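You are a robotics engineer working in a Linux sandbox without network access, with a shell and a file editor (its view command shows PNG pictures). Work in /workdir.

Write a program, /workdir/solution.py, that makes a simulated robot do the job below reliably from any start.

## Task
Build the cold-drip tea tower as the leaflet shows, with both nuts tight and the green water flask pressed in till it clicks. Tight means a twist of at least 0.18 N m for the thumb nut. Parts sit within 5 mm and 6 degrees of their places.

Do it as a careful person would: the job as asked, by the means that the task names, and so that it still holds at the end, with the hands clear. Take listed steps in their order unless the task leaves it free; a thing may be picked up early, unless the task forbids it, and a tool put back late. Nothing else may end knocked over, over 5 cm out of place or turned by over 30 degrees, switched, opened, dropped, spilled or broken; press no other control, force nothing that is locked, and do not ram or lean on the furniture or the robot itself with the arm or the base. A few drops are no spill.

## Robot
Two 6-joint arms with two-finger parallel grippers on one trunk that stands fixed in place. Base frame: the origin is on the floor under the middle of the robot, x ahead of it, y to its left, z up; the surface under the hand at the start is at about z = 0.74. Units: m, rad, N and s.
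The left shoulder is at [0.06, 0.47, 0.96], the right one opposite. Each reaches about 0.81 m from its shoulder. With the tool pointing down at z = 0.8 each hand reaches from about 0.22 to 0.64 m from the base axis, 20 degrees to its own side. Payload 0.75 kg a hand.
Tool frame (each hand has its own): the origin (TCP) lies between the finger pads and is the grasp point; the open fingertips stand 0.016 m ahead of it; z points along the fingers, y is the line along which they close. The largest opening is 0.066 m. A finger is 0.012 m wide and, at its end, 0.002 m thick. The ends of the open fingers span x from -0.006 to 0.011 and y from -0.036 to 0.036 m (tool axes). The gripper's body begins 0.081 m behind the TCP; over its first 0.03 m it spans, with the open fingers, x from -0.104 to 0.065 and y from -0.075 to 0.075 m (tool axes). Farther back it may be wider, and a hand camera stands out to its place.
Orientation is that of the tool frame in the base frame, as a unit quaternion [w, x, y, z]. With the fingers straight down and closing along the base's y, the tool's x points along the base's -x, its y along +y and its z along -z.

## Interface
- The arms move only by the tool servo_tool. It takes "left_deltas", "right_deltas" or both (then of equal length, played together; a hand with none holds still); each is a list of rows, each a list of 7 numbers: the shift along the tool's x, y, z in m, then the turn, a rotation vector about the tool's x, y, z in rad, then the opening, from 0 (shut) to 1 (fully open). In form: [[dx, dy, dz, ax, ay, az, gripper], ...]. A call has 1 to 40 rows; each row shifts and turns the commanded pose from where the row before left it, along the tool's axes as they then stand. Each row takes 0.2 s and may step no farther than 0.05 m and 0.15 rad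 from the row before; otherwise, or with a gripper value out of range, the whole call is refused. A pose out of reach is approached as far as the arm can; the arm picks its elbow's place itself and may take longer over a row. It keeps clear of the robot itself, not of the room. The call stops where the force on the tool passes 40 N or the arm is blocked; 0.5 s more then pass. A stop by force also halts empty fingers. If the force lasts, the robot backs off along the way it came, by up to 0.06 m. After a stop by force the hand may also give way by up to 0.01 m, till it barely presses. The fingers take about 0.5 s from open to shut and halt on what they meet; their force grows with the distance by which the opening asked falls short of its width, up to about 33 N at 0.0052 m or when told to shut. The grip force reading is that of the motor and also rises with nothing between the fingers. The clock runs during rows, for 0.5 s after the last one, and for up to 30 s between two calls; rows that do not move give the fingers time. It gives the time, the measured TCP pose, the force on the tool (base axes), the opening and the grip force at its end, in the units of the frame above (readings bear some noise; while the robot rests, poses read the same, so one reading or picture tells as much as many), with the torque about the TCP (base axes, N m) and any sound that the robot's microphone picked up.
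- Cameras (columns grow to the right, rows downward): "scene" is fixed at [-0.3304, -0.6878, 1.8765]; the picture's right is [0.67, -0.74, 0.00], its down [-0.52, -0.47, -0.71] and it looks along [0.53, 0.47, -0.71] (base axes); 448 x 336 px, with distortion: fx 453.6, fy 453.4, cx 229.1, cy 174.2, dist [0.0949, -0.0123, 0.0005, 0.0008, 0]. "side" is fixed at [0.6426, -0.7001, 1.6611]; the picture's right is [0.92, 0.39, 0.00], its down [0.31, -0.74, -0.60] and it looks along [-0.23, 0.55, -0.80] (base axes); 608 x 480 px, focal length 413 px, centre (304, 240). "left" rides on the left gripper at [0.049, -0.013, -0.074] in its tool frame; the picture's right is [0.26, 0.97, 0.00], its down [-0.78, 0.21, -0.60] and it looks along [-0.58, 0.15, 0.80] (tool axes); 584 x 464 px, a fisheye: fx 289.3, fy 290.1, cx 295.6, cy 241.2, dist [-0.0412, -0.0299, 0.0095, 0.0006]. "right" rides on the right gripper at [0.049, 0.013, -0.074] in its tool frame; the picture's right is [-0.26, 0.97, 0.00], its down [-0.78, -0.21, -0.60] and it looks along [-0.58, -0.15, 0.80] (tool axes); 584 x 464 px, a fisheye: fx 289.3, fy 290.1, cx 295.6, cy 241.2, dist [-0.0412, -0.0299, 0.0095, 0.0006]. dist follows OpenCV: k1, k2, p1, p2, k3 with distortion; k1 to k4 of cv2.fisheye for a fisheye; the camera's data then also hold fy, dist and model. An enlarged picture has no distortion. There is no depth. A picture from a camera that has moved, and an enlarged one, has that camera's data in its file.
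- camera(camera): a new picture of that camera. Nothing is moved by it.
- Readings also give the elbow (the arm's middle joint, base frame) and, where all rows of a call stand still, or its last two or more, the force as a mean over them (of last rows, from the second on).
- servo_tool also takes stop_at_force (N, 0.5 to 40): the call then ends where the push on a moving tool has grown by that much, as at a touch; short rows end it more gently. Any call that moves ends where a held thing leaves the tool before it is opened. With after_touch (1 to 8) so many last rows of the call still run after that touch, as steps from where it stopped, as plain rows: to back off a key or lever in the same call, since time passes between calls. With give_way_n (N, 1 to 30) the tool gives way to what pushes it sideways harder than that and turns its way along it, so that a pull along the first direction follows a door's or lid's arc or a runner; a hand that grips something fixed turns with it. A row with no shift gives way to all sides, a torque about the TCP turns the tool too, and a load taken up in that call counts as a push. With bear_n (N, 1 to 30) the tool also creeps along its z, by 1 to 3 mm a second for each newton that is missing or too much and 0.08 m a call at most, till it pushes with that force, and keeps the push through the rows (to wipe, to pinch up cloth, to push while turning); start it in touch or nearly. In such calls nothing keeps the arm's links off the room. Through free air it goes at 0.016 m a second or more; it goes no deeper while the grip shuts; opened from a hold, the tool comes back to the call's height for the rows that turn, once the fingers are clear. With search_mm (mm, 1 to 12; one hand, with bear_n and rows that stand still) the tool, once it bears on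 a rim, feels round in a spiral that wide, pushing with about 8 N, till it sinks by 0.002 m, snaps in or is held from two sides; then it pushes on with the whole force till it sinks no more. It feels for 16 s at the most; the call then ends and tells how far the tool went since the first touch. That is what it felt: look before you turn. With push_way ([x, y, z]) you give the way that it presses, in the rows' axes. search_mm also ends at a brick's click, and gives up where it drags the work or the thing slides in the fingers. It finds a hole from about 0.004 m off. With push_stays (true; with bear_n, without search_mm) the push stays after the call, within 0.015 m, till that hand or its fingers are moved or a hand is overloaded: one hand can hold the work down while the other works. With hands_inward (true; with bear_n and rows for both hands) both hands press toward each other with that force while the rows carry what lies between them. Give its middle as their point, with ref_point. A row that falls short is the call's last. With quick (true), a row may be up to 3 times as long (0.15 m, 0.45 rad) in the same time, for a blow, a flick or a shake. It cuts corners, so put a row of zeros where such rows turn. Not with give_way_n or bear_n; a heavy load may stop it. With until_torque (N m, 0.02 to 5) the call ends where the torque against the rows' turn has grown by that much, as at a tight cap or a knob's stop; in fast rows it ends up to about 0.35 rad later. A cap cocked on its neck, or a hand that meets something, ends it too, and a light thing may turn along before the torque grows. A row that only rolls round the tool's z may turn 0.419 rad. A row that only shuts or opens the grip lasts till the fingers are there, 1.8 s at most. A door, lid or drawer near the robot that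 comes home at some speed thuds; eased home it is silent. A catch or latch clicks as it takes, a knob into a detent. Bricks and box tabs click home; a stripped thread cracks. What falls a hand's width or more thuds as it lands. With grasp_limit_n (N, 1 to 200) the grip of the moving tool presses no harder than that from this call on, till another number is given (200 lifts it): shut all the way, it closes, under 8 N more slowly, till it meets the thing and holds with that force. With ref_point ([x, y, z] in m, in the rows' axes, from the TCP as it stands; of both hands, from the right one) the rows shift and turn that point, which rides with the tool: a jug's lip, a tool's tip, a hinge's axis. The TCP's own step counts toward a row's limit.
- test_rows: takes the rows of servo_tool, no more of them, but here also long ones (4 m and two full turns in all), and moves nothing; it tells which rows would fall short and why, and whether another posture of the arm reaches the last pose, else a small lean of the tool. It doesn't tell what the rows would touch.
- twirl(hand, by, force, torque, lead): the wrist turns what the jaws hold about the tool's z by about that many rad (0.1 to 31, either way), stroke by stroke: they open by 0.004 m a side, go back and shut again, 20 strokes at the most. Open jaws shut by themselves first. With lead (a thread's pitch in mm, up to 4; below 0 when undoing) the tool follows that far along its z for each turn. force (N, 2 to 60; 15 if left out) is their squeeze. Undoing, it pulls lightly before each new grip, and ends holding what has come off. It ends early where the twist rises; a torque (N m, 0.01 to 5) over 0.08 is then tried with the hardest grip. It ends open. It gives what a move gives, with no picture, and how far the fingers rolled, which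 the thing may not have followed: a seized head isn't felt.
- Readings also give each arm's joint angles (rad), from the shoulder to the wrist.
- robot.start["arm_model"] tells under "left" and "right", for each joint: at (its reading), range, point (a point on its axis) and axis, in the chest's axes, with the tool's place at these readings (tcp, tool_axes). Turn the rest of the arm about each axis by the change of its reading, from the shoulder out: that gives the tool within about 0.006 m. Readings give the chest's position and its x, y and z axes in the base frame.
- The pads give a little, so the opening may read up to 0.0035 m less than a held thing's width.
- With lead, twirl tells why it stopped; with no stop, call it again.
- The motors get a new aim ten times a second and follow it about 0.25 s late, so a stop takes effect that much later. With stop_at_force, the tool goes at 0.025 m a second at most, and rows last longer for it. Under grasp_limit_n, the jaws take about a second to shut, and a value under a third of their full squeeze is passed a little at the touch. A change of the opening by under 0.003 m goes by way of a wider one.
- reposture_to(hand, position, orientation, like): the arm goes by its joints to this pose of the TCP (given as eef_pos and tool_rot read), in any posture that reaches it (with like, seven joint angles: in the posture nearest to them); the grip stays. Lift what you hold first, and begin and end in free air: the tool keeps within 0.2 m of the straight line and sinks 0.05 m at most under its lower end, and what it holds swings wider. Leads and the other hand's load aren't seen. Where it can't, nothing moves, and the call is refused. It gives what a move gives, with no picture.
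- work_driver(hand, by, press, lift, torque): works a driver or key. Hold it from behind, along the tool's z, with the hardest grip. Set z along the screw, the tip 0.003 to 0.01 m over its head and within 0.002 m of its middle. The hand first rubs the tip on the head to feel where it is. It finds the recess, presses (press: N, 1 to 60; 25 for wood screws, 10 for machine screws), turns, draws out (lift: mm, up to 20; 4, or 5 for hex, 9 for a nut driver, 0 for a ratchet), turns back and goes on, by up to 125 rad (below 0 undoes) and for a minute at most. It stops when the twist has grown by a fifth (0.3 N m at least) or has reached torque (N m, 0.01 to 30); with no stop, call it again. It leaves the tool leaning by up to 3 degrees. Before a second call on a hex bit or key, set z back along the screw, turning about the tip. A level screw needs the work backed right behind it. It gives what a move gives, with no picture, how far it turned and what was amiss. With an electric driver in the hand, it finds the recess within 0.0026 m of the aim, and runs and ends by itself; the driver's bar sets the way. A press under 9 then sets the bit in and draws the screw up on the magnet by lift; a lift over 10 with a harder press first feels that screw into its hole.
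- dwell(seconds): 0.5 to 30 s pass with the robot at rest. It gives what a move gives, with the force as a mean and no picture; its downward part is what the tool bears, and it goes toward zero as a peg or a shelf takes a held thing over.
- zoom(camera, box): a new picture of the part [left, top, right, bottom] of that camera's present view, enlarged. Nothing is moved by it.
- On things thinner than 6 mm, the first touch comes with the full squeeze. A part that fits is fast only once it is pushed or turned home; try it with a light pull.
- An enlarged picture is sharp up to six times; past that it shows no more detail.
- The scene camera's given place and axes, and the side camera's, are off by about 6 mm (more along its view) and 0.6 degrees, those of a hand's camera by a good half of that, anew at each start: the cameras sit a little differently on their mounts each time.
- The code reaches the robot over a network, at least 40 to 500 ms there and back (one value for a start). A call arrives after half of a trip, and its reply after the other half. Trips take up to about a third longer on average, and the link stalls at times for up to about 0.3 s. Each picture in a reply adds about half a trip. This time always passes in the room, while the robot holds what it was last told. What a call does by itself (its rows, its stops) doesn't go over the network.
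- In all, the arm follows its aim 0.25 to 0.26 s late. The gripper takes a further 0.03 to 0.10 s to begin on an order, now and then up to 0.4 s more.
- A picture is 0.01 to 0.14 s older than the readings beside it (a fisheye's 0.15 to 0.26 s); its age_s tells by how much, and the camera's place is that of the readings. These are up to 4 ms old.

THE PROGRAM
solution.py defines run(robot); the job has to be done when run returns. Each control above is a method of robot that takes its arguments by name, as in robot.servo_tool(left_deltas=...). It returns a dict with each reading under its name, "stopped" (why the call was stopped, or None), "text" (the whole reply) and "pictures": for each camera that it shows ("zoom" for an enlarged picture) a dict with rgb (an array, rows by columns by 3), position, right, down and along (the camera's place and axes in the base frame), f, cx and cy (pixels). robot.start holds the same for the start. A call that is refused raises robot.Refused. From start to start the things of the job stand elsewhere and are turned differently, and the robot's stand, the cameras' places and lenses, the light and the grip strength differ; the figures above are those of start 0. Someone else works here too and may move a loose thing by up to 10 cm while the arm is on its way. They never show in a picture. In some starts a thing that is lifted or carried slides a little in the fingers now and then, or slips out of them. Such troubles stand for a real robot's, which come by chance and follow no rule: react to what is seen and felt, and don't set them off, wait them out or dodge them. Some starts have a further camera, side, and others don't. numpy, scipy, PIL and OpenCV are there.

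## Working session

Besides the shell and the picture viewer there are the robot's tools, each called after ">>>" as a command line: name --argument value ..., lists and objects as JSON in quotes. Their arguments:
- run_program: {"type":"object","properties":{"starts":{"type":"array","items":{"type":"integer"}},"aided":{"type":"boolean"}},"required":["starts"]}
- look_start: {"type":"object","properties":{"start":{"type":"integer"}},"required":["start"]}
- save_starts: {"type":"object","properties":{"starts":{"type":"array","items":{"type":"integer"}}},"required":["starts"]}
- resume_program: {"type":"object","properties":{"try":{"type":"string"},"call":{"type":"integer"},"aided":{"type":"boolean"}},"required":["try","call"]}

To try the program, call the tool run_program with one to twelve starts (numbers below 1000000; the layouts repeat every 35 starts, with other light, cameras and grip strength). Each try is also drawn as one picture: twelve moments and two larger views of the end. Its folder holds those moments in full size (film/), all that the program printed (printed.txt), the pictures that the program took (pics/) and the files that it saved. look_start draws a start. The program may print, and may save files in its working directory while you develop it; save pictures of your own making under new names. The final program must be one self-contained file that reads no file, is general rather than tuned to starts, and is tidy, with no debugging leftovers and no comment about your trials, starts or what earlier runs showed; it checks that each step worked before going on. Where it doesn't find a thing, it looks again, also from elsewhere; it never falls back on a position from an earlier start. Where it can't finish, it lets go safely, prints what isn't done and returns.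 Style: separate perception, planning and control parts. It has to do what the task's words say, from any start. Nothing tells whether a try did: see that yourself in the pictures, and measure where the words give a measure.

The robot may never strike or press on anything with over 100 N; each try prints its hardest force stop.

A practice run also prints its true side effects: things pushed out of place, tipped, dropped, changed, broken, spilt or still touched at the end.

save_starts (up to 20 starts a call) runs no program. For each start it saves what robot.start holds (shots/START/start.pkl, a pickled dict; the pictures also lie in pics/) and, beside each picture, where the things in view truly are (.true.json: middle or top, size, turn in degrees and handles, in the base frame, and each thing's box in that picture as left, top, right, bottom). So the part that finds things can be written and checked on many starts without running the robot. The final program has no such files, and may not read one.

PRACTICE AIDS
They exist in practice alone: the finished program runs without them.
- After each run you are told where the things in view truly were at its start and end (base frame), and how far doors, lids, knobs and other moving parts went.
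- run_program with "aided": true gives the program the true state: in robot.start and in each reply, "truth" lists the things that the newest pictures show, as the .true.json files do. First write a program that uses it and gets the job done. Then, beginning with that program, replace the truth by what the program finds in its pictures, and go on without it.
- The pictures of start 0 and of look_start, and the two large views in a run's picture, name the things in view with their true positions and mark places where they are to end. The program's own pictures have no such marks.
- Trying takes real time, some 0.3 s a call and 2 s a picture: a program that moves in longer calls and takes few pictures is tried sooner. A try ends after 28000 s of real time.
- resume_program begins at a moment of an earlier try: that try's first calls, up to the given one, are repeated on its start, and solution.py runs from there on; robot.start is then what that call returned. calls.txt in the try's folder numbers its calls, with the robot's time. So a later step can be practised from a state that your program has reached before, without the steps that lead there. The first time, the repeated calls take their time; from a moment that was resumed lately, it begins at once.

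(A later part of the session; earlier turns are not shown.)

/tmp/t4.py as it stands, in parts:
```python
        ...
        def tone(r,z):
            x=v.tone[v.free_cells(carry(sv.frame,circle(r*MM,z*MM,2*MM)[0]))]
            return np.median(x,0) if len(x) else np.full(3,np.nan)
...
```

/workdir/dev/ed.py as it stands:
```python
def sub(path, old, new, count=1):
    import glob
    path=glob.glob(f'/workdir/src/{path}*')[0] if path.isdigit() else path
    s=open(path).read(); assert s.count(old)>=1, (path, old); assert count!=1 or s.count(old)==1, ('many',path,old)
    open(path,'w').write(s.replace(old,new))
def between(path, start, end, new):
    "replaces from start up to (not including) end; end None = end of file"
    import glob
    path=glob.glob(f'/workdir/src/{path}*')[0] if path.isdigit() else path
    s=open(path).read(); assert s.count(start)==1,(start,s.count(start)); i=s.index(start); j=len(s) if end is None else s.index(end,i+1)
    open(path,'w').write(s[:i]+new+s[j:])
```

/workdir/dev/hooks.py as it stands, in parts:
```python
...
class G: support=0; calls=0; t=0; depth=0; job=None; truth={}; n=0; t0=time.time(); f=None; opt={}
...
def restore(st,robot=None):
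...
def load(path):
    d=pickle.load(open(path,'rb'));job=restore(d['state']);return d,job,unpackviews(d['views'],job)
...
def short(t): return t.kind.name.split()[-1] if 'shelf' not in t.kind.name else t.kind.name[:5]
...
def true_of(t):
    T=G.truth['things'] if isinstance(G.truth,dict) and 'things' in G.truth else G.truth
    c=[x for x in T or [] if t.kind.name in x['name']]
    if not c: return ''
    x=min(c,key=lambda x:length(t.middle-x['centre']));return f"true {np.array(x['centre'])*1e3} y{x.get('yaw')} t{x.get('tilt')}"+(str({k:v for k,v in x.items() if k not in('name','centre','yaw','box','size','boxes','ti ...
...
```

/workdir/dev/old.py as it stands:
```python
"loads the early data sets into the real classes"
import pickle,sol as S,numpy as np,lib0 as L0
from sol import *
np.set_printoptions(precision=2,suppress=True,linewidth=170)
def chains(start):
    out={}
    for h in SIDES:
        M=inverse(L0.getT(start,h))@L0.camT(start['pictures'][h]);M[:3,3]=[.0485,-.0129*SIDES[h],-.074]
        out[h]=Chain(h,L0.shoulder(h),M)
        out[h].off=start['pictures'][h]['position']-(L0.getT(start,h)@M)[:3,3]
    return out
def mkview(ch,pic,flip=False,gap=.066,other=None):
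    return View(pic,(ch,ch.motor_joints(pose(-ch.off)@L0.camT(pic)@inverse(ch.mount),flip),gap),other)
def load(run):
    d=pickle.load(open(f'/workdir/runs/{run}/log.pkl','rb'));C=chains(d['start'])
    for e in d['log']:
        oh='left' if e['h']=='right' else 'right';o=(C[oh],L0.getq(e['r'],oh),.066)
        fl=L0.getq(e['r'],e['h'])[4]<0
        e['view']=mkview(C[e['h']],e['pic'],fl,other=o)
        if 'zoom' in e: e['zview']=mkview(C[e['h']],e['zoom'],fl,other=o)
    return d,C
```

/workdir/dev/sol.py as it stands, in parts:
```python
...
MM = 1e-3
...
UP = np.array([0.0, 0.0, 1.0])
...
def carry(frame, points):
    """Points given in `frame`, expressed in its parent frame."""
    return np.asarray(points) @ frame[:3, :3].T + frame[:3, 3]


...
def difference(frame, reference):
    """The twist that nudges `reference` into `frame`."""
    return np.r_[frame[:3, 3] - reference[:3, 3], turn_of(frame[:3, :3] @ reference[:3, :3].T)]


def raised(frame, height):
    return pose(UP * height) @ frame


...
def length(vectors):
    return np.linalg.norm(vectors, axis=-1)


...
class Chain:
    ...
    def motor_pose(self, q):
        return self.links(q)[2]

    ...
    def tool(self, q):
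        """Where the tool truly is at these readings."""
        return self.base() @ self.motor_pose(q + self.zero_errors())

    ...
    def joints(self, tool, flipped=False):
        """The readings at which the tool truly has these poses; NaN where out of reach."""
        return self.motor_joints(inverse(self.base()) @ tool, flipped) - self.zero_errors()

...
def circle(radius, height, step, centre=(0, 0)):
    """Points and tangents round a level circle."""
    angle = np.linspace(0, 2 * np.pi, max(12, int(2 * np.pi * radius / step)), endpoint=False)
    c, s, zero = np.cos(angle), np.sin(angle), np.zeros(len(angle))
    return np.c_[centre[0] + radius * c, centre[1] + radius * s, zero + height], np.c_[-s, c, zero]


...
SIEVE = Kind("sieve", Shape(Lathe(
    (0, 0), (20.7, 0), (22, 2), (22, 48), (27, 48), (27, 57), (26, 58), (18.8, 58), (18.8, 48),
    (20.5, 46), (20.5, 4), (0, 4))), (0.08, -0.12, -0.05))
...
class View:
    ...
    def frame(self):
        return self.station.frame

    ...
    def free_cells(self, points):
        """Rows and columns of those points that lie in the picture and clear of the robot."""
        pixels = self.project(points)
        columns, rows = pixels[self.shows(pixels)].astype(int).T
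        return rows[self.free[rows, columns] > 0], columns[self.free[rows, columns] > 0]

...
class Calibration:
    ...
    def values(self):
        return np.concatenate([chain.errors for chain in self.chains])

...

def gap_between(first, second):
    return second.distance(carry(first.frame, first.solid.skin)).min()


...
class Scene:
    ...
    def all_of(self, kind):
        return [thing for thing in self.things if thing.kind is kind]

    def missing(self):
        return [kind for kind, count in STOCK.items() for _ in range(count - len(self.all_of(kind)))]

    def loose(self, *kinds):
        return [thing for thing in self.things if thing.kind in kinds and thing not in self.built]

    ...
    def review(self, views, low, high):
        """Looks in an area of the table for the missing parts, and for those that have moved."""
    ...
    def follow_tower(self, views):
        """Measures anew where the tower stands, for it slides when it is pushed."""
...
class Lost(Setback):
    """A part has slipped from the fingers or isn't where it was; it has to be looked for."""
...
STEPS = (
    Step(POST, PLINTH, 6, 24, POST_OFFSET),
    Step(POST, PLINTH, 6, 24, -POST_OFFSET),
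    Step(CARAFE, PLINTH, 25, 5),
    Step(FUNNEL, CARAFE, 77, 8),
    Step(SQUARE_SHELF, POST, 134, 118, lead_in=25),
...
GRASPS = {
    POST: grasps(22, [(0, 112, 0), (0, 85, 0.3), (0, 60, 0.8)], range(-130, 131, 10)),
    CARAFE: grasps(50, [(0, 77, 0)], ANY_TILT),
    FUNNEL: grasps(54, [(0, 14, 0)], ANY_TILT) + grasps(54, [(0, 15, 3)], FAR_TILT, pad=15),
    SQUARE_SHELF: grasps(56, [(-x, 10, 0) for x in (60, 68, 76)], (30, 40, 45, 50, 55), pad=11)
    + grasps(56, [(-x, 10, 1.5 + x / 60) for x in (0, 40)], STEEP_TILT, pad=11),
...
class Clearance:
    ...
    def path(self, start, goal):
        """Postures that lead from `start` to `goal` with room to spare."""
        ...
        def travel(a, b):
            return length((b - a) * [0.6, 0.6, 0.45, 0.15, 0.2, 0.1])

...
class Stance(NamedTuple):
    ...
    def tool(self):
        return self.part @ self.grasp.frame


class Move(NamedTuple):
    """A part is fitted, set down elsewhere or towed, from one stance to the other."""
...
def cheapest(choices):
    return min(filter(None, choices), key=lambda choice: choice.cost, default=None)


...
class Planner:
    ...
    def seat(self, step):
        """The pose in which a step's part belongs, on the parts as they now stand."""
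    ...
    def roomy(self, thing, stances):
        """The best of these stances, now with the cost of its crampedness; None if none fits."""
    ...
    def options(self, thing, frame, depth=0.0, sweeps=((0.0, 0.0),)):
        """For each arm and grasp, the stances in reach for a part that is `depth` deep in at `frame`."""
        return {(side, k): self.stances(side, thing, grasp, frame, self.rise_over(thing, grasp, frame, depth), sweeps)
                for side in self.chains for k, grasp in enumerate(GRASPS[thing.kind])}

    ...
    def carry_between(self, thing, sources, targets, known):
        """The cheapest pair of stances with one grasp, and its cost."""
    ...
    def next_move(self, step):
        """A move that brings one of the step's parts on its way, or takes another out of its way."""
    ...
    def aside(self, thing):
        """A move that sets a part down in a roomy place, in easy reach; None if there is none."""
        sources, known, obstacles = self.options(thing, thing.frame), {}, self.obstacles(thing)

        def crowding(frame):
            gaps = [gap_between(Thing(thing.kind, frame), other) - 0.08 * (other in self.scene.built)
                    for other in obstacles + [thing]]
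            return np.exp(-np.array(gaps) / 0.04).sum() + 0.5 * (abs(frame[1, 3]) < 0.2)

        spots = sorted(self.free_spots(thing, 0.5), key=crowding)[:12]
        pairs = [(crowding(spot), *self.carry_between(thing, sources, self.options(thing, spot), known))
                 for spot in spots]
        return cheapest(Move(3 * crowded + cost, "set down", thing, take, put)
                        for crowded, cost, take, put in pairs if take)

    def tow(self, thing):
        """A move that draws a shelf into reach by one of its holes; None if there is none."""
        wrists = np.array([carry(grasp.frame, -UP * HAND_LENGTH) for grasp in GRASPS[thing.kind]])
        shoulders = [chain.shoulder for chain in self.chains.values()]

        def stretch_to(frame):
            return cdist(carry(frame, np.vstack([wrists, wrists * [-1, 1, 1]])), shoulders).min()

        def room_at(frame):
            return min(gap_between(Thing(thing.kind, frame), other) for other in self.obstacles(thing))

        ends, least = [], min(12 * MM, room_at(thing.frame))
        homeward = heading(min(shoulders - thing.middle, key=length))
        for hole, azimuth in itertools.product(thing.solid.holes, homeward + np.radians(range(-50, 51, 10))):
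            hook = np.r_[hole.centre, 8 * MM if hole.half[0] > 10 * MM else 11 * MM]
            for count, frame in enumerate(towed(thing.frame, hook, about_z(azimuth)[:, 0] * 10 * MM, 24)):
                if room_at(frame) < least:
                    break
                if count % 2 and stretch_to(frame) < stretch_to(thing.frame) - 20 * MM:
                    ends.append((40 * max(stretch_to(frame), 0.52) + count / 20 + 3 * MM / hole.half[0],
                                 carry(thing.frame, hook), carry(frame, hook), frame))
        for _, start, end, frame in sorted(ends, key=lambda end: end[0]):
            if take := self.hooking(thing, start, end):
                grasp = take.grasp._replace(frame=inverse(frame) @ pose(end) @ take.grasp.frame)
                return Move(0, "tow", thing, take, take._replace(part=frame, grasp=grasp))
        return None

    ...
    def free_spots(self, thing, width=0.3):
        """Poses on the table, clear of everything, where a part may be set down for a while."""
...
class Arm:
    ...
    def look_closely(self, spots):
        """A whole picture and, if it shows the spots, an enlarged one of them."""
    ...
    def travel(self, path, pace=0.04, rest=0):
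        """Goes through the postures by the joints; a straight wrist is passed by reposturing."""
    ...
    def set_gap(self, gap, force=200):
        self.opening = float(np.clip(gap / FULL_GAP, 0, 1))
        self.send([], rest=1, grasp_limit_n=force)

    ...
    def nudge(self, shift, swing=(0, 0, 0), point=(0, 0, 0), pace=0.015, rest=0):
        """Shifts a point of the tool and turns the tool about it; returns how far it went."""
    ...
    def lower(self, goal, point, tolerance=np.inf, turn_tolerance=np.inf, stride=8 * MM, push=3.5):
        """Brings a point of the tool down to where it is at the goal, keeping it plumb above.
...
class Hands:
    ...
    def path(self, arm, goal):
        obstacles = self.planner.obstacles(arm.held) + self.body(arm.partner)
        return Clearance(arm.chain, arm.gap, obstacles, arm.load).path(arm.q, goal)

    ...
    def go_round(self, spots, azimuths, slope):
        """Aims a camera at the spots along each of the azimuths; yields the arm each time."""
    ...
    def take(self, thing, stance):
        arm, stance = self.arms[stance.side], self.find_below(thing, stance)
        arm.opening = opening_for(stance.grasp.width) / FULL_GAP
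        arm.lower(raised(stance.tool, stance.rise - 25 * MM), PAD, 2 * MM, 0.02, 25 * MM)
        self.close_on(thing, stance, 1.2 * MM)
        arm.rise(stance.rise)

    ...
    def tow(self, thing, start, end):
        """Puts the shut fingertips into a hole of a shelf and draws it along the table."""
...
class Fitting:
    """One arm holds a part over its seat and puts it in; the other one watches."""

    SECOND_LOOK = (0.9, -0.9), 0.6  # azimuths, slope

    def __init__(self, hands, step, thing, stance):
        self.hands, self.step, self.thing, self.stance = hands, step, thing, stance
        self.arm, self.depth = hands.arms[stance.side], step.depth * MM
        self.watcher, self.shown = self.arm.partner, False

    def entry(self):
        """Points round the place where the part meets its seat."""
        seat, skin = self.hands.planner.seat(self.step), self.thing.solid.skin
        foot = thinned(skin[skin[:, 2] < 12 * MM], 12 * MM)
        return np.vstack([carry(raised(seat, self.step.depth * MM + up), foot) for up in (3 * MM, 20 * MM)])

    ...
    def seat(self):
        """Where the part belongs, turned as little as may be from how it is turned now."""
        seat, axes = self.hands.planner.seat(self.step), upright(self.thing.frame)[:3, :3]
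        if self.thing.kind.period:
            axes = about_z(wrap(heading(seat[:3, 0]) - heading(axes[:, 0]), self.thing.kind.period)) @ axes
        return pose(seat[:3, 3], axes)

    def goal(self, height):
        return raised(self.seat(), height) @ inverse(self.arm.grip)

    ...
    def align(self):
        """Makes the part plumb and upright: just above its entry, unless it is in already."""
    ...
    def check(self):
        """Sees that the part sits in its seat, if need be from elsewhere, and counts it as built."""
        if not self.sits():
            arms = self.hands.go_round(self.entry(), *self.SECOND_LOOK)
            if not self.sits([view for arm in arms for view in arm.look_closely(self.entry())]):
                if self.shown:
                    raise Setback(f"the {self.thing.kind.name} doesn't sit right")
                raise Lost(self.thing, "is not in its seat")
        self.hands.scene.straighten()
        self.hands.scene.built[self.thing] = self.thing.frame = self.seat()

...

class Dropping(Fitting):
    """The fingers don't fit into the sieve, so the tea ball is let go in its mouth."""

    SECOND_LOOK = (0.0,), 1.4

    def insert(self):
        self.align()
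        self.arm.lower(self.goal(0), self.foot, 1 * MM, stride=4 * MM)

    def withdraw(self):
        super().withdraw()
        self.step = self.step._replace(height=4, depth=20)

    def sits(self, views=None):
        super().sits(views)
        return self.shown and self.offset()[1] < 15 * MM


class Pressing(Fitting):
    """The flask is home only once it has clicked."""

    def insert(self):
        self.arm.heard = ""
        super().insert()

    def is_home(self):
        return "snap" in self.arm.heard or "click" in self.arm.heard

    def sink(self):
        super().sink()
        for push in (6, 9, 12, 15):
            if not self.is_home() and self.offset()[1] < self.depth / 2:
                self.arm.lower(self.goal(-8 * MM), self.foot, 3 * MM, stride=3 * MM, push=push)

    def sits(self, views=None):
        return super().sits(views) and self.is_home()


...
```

```bash
cd /workdir; cat > /tmp/e6.py <<'E'
from ed import *
between('50','''        spots = sorted(self.free_spots(thing, 0.5)''','''    def tow(''','''        pairs = ((crowding(spot), *self.carry_between(thing, sources, self.options(thing, spot), known))
                 for spot in sorted(self.free_spots(thing, 0.5), key=crowding))
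        moves = (Move(3 * crowded + cost, "set down", thing, take, put) for crowded, cost, take, put in pairs if take)
        return cheapest(itertools.islice(moves, 12))

''')
between('70','class Dropping','class Pressing','''class Dropping(Fitting):
    """The fingers don't fit into the sieve, so the tea ball is let go in its mouth."""

    def insert(self):
        self.align()
        self.arm.lower(self.goal(0), self.foot, 1.5 * MM, stride=3 * MM)

    def check(self):
        self.step = self.step._replace(height=4, depth=20)
        self.thing.frame = self.seat()
        sieve = self.hands.scene.all_of(SIEVE)[0]
        if not any(holds_tea(sieve, view) for arm in self.hands.go_round(self.entry(), (0, 2, -2), 1.5)
                   for view in arm.look_closely(carry(sieve.frame, sieve.solid.skin))):
            raise Lost(self.thing, "is not in the sieve")
        self.hands.scene.built[self.thing] = self.thing.frame


''')
sub('70','''    SECOND_LOOK = (0.9, -0.9), 0.6  # azimuths, slope

''','')
sub('70','*self.SECOND_LOOK','(0.9, -0.9), 0.6')
sub('40','''def gap_between(''','''def holds_tea(sieve, view):
    """Whether, seen from above, the sieve is much darker inside than on its steel rim."""
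    rim, inside = (view.tone[view.free_cells(carry(sieve.frame, circle(r * MM, z * MM, 2 * MM)[0]))][:, 2]
                   for r, z in ((23, 58), (4, 20)))
    return len(rim) > 0 and len(inside) > 0 and np.median(rim) - np.median(inside) > 0.4


def gap_between(''')
E
./p /tmp/e6.py; ./p -c "import hooks"; (./q dev/offline.py 15 > /tmp/off1.txt 2>&1 &); cat > /tmp/t5.py <<'E'
from hooks import *
import glob
for p in sorted(glob.glob('runs/024_start14/m/*tower*'))[:34]+sorted(glob.glob('runs/024_start0/m/*tower*'))[::2]:
    d,job,views=load(p);sc=job.scene;pl=list(sc.built)[0];f=sc.built[pl]
    w=[v for v in views if v.fisheye is not None];t0=time.time()
    sc.follow_tower(w)
    x=difference(pl.frame,f)*1e3
    G.truth=d['truth'];print(p[9:-4],x[[0,1,5]],f'{time.time()-t0:.1f}s',true_of(pl))
E
./q /tmp/t5.py; cat /tmp/off1.txt
```

```text
start14/m/0070_tower_post [ 0.  1. -3.] 0.2s true [580.  50. 755.] y-90.0 t0
start14/m/0079_tower_post [ 0.1  1.  -5.2] 0.2s true [580.  50. 755.] y-90.0 t0
start14/m/0098_tower_post [ 0.1  0.9 -4.9] 0.1s true [580.  50. 755.] y-90.0 t0
start14/m/0106_tower_post [ 0.   0.8 -4.4] 0.2s true [580.  50. 755.] y-90.0 t0
start14/m/0116_tower_post [-0.   0.9 -5.4] 0.2s true [580.  50. 755.] y-90.0 t0
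start14/m/0123_tower_post [ 0.   0.9 -5.6] 0.2s true [580.  50. 755.] y-90.0 t0
start14/m/0135_tower_post [ -0.9   0.9 -19.8] 0.2s true [579.  50. 755.] y-91.0 t0
start14/m/0145_tower_post [ -0.8   0.7 -21.8] 0.2s true [579.  50. 755.] y-91.0 t0
start14/m/0151_tower_post [ -0.9   0.7 -23. ] 0.2s true [579.  50. 755.] y-91.0 t0
start14/m/0157_tower_post [ -1.    1.3 -23.9] 0.2s true [579.  50. 755.] y-91.0 t0
start14/m/0165_tower_post [ -1.3   1.4 -28.1] 0.1s true [578.  51. 755.] y-92.0 t0
start14/m/0172_tower_post [ -1.4   1.4 -27.5] 0.2s true [578.  51. 755.] y-92.0 t0
start14/m/0178_tower_post [ -1.4   1.1 -28.5] 0.2s true [578.  51. 755.] y-92.0 t0
start14/m/0186_tower_post [ -1.3   1.2 -29. ] 0.2s true [578.  51. 755.] y-92.0 t0
start14/m/0192_tower_post [ -1.3   1.  -30.8] 0.2s true [578.  51. 755.] y-92.0 t0
start14/m/0198_tower_post [ -1.3   0.8 -31.3] 0.2s true [578.  51. 755.] y-92.0 t0
start14/m/0206_tower_post [ -1.4   1.3 -29.3] 0.2s true [578.  51. 755.] y-92.0 t0
start14/m/0213_tower_post [ -1.2   1.4 -28. ] 0.2s true [578.  51. 755.] y-92.0 t0
start14/m/0219_tower_post [ -1.1   1.2 -27.6] 0.1s true [578.  51. 755.] y-92.0 t0
start14/m/0226_tower_post [ -1.3   1.9 -29.1] 0.2s true [578.  51. 755.] y-92.0 t0
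start14/m/0238_tower_post [ -1.2   1.3 -27.1] 0.2s true [578.  51. 755.] y-92.0 t0
start14/m/0243_tower_post [ -1.4   1.1 -26.9] 0.2s true [578.  51. 755.] y-92.0 t0
start14/m/0250_tower_post [ -1.3   1.  -27.5] 0.2s true [578.  51. 755.] y-92.0 t0
start14/m/0266_tower_post [ -1.3   1.2 -28.9] 0.2s true [578.  51. 755.] y-92.0 t0
start14/m/0273_tower_post [ -1.2   1.1 -27.9] 0.2s true [578.  51. 755.] y-92.0 t0
start14/m/0281_tower_post [ -1.3   1.  -28.4] 0.2s true [578.  51. 755.] y-92.0 t0
start14/m/0287_tower_post [ -1.1   1.2 -28.4] 0.2s true [578.  51. 755.] y-92.0 t0
start14/m/0295_tower_post [ -1.2   1.4 -29.6] 0.2s true [578.  51. 755.] y-92.0 t0
start14/m/0302_tower_post [ -1.3   1.5 -28.3] 0.1s true [578.  51. 755.] y-92.0 t0
start14/m/0310_tower_post [ -1.2   1.5 -29. ] 0.2s true [578.  51. 755.] y-92.0 t0
start14/m/0317_tower_post [ -1.1   1.2 -29.2] 0.2s true [578.  51. 755.] y-92.0 t0
start14/m/0412_tower_post [ -1.4   0.5 -32.9] 0.2s true [578.  51. 755.] y-92.0 t0
start14/m/0421_tower_post [ -1.3   0.5 -33. ] 0.2s true [578.  51. 755.] y-92.0 t0
start14/m/0430_tower_post [ -1.1   0.6 -31.4] 0.2s true [578.  51. 755.] y-92.0 t0
start0/m/0067_tower_post [-0.4 -0.3  5.8] 0.1s 
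start0/m/0085_tower_post [-0.5 -0.5  4.4] 0.1s true [480. -50. 755.] y-90.0 t0
start0/m/0106_tower_post [-0.6 -0.2  5.7] 0.2s true [480. -50. 755.] y-90.0 t0
start0/m/0132_tower_post [ 0.3  0.2 -0.8] 0.2s true [480. -50. 755.] y-90.0 t0
start0/m/0149_tower_post [ 0.4  0.  -0.3] 0.3s true [480. -50. 755.] y-90.0 t0
start0/m/0162_tower_post [ 0.4  0.  -1.2] 0.2s true [480. -50. 755.] y-90.0 t0
start0/m/0175_tower_post [ 0.5 -0.1 -1. ] 0.2s true [480. -50. 755.] y-90.0 t0
start0/m/0201_tower_post [ 0.2 -0.5  0.3] 0.3s true [480. -50. 755.] y-90.0 t0
start0/m/0226_tower_carafe [-0.1  0.2  3. ] 0.4s true [480. -50. 755.] y-90.0 t0
start0/m/0249_tower_carafe [-0.1  0.   2.6] 0.4s true [480. -50. 755.] y-90.0 t0
start0/m/0273_tower_funnel [-0.3 -0.1  3.1] 0.5s true [480. -50. 755.] y-90.0 t0
start0/m/0302_tower_funnel [-0.2 -0.3  4. ] 0.4s true [480. -50. 755.] y-90.0 t0
start0/m/0326_tower_squar [ 0.3  0.4 -3.6] 0.5s true [480. -50. 755.] y-90.0 t0
start0/m/0366_tower_squar [ 1.3  0.3 -2. ] 0.5s true [480. -50. 755.] y-90.0 t0
start0/m/0382_tower_squar [ 0.3  0.2 -2.6] 0.5s true [480. -50. 755.] y-90.0 t0
start0/m/0406_tower_chamber [-0.3 -0.1 -2.5] 0.6s true [480. -50. 755.] y-90.0 t0
start0/m/0431_tower_chamber [ 0.  -0.1 -1.9] 0.5s true [480. -50. 755.] y-90.0 t0
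start0/m/0456_tower_sieve [ 0.2  0.8 -4.7] 0.5s true [480. -50. 755.] y-90.0 t0
start0/m/0487_tower_sieve [-0.2  0.6 -1. ] 0.5s true [480. -50. 755.] y-90.0 t0
start0/m/0511_tower_ball [ 0.2  0.8 -1.7] 0.5s true [480. -50. 755.] y-90.0 t0
start0/m/0525_tower_ball [-0.   1.1 -3.4] 0.2s true [480. -50. 755.] y-90.0 t0
start0/m/0547_tower_spreader [-0.4  0.1  1.1] 0.5s true [480. -50. 755.] y-90.0 t0
start0/m/0564_tower_spreader [-0.4  0.4  0.3] 0.5s true [480. -50. 755.] y-90.0 t0
start0/m/0633_tower_round [ 0.9  0.6 -7.5] 0.7s true [480. -50. 755.] y-90.0 t0
start0/m/0657_tower_round [ 0.1  0.7 -2.8] 0.5s true [480. -50. 755.] y-90.0 t0
start0/m/0682_tower_nut [-0.1 -0.1 -5.5] 0.9s true [480. -50. 755.] y-90.0 t0
start0/m/0699_tower_nut [ 0.1 -0.1 -4.1] 0.8s true [480. -50. 755.] y-90.0 t0
start0/m/0968_tower_nut [-0.4  0.4  0.8] 1.0s 
start0/m/0991_tower_nut [ 0.4  0.4 -3.6] 0.9s true [480. -50. 755.] y-90.0 t0
start0/m/1007_tower_nut [-0.1  0.2  1.4] 0.8s true [480. -50. 755.] y-90.0 t0
start0/m/1301_tower_nut [-0.4  0.6 -0. ] 0.8s true [480. -50. 755.] y-90.0 t0
start0/m/1323_tower_dripper [-0.5  0.5 -2.7] 0.9s true [480. -50. 755.] y-90.0 t0
start0/m/1347_tower_dripper [-0.8  0.4 -1.1] 0.8s true [480. -50. 755.] y-90.0 t0
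start0/m/1370_tower_flask [-1.1  0.6 -3. ] 1.1s true [480. -50. 755.] y-90.0 t0
start0/m/1392_tower_flask [-1.   0.6 -4. ] 1.1s true [480. -50. 755.] y-90.0 t0
start0/m/1418_tower_lid [-0.4  0.1  6.8] 0.3s true [480. -50. 755.] y-90.0 t0
start0/m/1436_tower_lid [-0.1  0.2  7.5] 0.3s true [480. -50. 755.] y-90.0 t0
```

```bash
cd /workdir; cat /tmp/off1.txt; cat > dev/rev.py <<'E'
"rev.py file..: replays searches"
from hooks import *
for p in sys.argv[1:]:
    d,job,views=load(p);sc=job.scene;G.truth=d['truth'];before={t:t.frame for t in sc.things};m=[k.name for k in sc.missing()];t0=time.time()
    sc.review(views,*d['args'][:2])
    print(p[5:],len(views),'missing',m,'->',[k.name for k in sc.missing()],f'{time.time()-t0:.0f}s')
    for t in sc.things:
        if t not in before or length(difference(t.frame,before[t])[:3])>2e-3: print('   ',short(t),'new' if t not in before else difference(t.frame,before[t])*1e3,t.middle*1e3,int(np.degrees(np.arccos(t.frame[2,2]*.999999))),true_of(t))
E
ls runs/024*/m/*search* | tr '\n' ' '; ./q dev/rev.py runs/024_start3/m/1485_search.pkl runs/024_start3/m/1519_search.pkl $(ls runs/024_start{0,5,6,9}/m/*search* 2>/dev/null | head -6)
```

```text
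runs/024_start0/m/0610_search.pkl runs/024_start14/m/0355_search.pkl runs/024_start14/m/0393_search.pkl runs/024_start14/m/1412_search.pkl runs/024_start14/m/1447_search.pkl runs/024_start14/m/1495_search.pkl runs/024_start14/m/1541_search.pkl runs/024_start14/m/1583_search.pkl runs/024_start14/m/1629_search.pkl runs/024_start14/m/1675_search.pkl runs/024_start14/m/1723_search.pkl runs/024_start17/m/0543_search.pkl runs/024_start17/m/0577_search.pkl runs/024_start17/m/0623_search.pkl runs/024_start17/m/0665_search.pkl runs/024_start17/m/0703_search.pkl runs/024_start17/m/0749_search.pkl runs/024_start17/m/0795_search.pkl runs/024_start17/m/0841_search.pkl runs/024_start3/m/1485_search.pkl runs/024_start3/m/1519_search.pkl runs/024_start3/m/1561_search.pkl runs/024_start3/m/1601_search.pkl runs/024_start3/m/1637_search.pkl runs/024_start3/m/1677_search.pkl runs/024_start3/m/1717_search.pkl runs/024_start3/m/1759_search.pkl runs/024_start5/m/0091_search.pkl runs/024_start5/m/0403_search.pkl runs/024_start5/m/0439_search.pkl runs/024_start5/m/0470_search.pkl runs/024_start5/m/0624_search.pkl runs/024_start6/m/0092_search.pkl runs/024_start6/m/0314_search.pkl runs/024_start6/m/0349_search.pkl runs/024_start6/m/0395_search.pkl runs/024_start6/m/0439_search.pkl runs/024_start6/m/0483_search.pkl runs/024_start6/m/0531_search.pkl runs/024_start6/m/0575_search.pkl runs/024_start6/m/0619_search.pkl 024_start3/m/1485_search.pkl 5 missing ['green water flask'] -> [] 3s
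    flask new [ 396.8 -519.6  770. ] 89 true [ 398. -510.  770.] y-93.0 t90
    lid new [ 366.3 -464.   753.5] 0 true [ 366. -454.  753.] y127.0 t0
024_start3/m/1519_search.pkl 16 missing ['green water flask'] -> [] 18s
    flask new [ 397.3 -519.9  768.6] 89 true [ 398. -510.  770.] y-93.0 t90
    lid new [ 366.8 -463.3  753.5] 0 true [ 366. -454.  753.] y127.0 t0
    dish new [ 365.6 -184.   746. ] 0 true [ 360. -175.  746.] y-90.0 t0
024_start0/m/0610_search.pkl 5 missing ['round-holed shelf'] -> [] 4s
    round new [ 688.3 -329.9  746.1] 0 true [ 690. -328.  746.] y59.0 t0
024_start5/m/0091_search.pkl 5 missing ['post'] -> [] 3s
    chamber [ 1.8  1.  -0.   0.2 -0.2  0. ] [548.9 203.4 777.4] 0 true [548. 200. 777.] y102.0 t0
    post new [390.8  37.4 750.9] 90 true [392.  36. 751.] y-68.0 t90
    dish new [ 310.  -172.8  746. ] 0 
024_start5/m/0403_search.pkl 5 missing ['square-holed shelf'] -> [] 1s
    squar new [ 686.  -122.6  745.9] 0 true [ 686. -125.  746.] y-27.0 t0
024_start5/m/0439_search.pkl 5 missing ['square-holed shelf'] -> [] 1s
    squar new [ 650.  -177.3  746.1] 0 true [ 650. -179.  746.] y-19.0 t0
024_start5/m/0470_search.pkl 5 missing ['square-holed shelf'] -> [] 1s
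    squar new [ 640.2 -198.4  746. ] 0 true [ 640. -201.  746.] y-18.0 t0
024_start5/m/0624_search.pkl 5 missing ['sieve'] -> [] 3s
    sieve new [304.5 -29.5 769.1] 0 true [305. -31. 769.] y142.0 t0
    dish new [ 309.8 -172.7  746. ] 0 
```

```bash
cd /workdir; sleep 20; cat /tmp/off1.txt; ps aux | grep offline | head -3
```

```text
15 50s EARLY[s  nut r 2.2 t47>0.8 t47F[ 29 -49]] post:[s post l 1.0 t20>0.9 t20[40  7]][r 0.9 t20>0.2 t-70] cara:[l 0.4 t80F>2.5 t80] funn:[s nnel l 0.3 t0>0.5 t0[32 -1]][r 0.8 t50>0.8 t50]
agent     7085  0.0  0.0   4320  2648 ?        S    22:14   0:00 grep offline
```

```bash
cd /workdir; cat > solution.py <<'E'
import sys; sys.path.insert(0,'/workdir/dev')
import hooks
def run(robot): hooks.run(robot)
E
cat > /tmp/t6.py <<'E'
from hooks import *
import glob
class R:
    Refused=KeyError
    def servo_tool(s,**k): raise KeyError(len(list(k.values())[0]))
    def reposture_to(s,**k): raise KeyError('rep')
job=restore(pickle.load(open(sorted(glob.glob('runs/024_start3/ck/*.pkl'))[3],'rb')),R())
for st in STEPS[len(job.scene.built)-1:][:1]:
    m=job.planner.next_move(st);a=job.hands.arms[m.take.side]
    for th in job.scene.loose(*GRASPS):
        s=cheapest(job.planner.roomy(th,x) for k,x in job.planner.options(th,th.frame).items() if k[0]==a.side)
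        if not s: continue
        q=a.chain.joints(raised(s.tool,s.rise),s.flipped);t0=time.time()
        p=job.hands.path(a,q);print(short(th),f'{time.time()-t0:.1f}',*[(a.chain.tool(x)[:3,3]*1e3).astype(int) for x in [a.q,*p]])
        a.adrift=False;a.command=a.chain.motor_pose(a.q)
        try: a.travel(p)
        except (KeyError,Setback) as e: print('rows',e)
        a.q=q;a.command=a.chain.motor_pose(a.q)
    for f in (lambda:a.nudge(UP*.003),lambda:a.set_gap(.02)):
        try: f()
        except KeyError as e: print('rows',e)
E
./p /tmp/t6.py; python -m pyflakes dev/sol.py 2>&1 | head
```

```text
flask 0.2 [ 534 -114 1068] [ 640 -401 1101] [ 513 -500  876]
rows 18
lid 0.1 [ 513 -500  876] [ 387 -469  904] [ 379 -469  815]
rows 9
rows 1
rows 1
python3.13: No module named pyflakes
```

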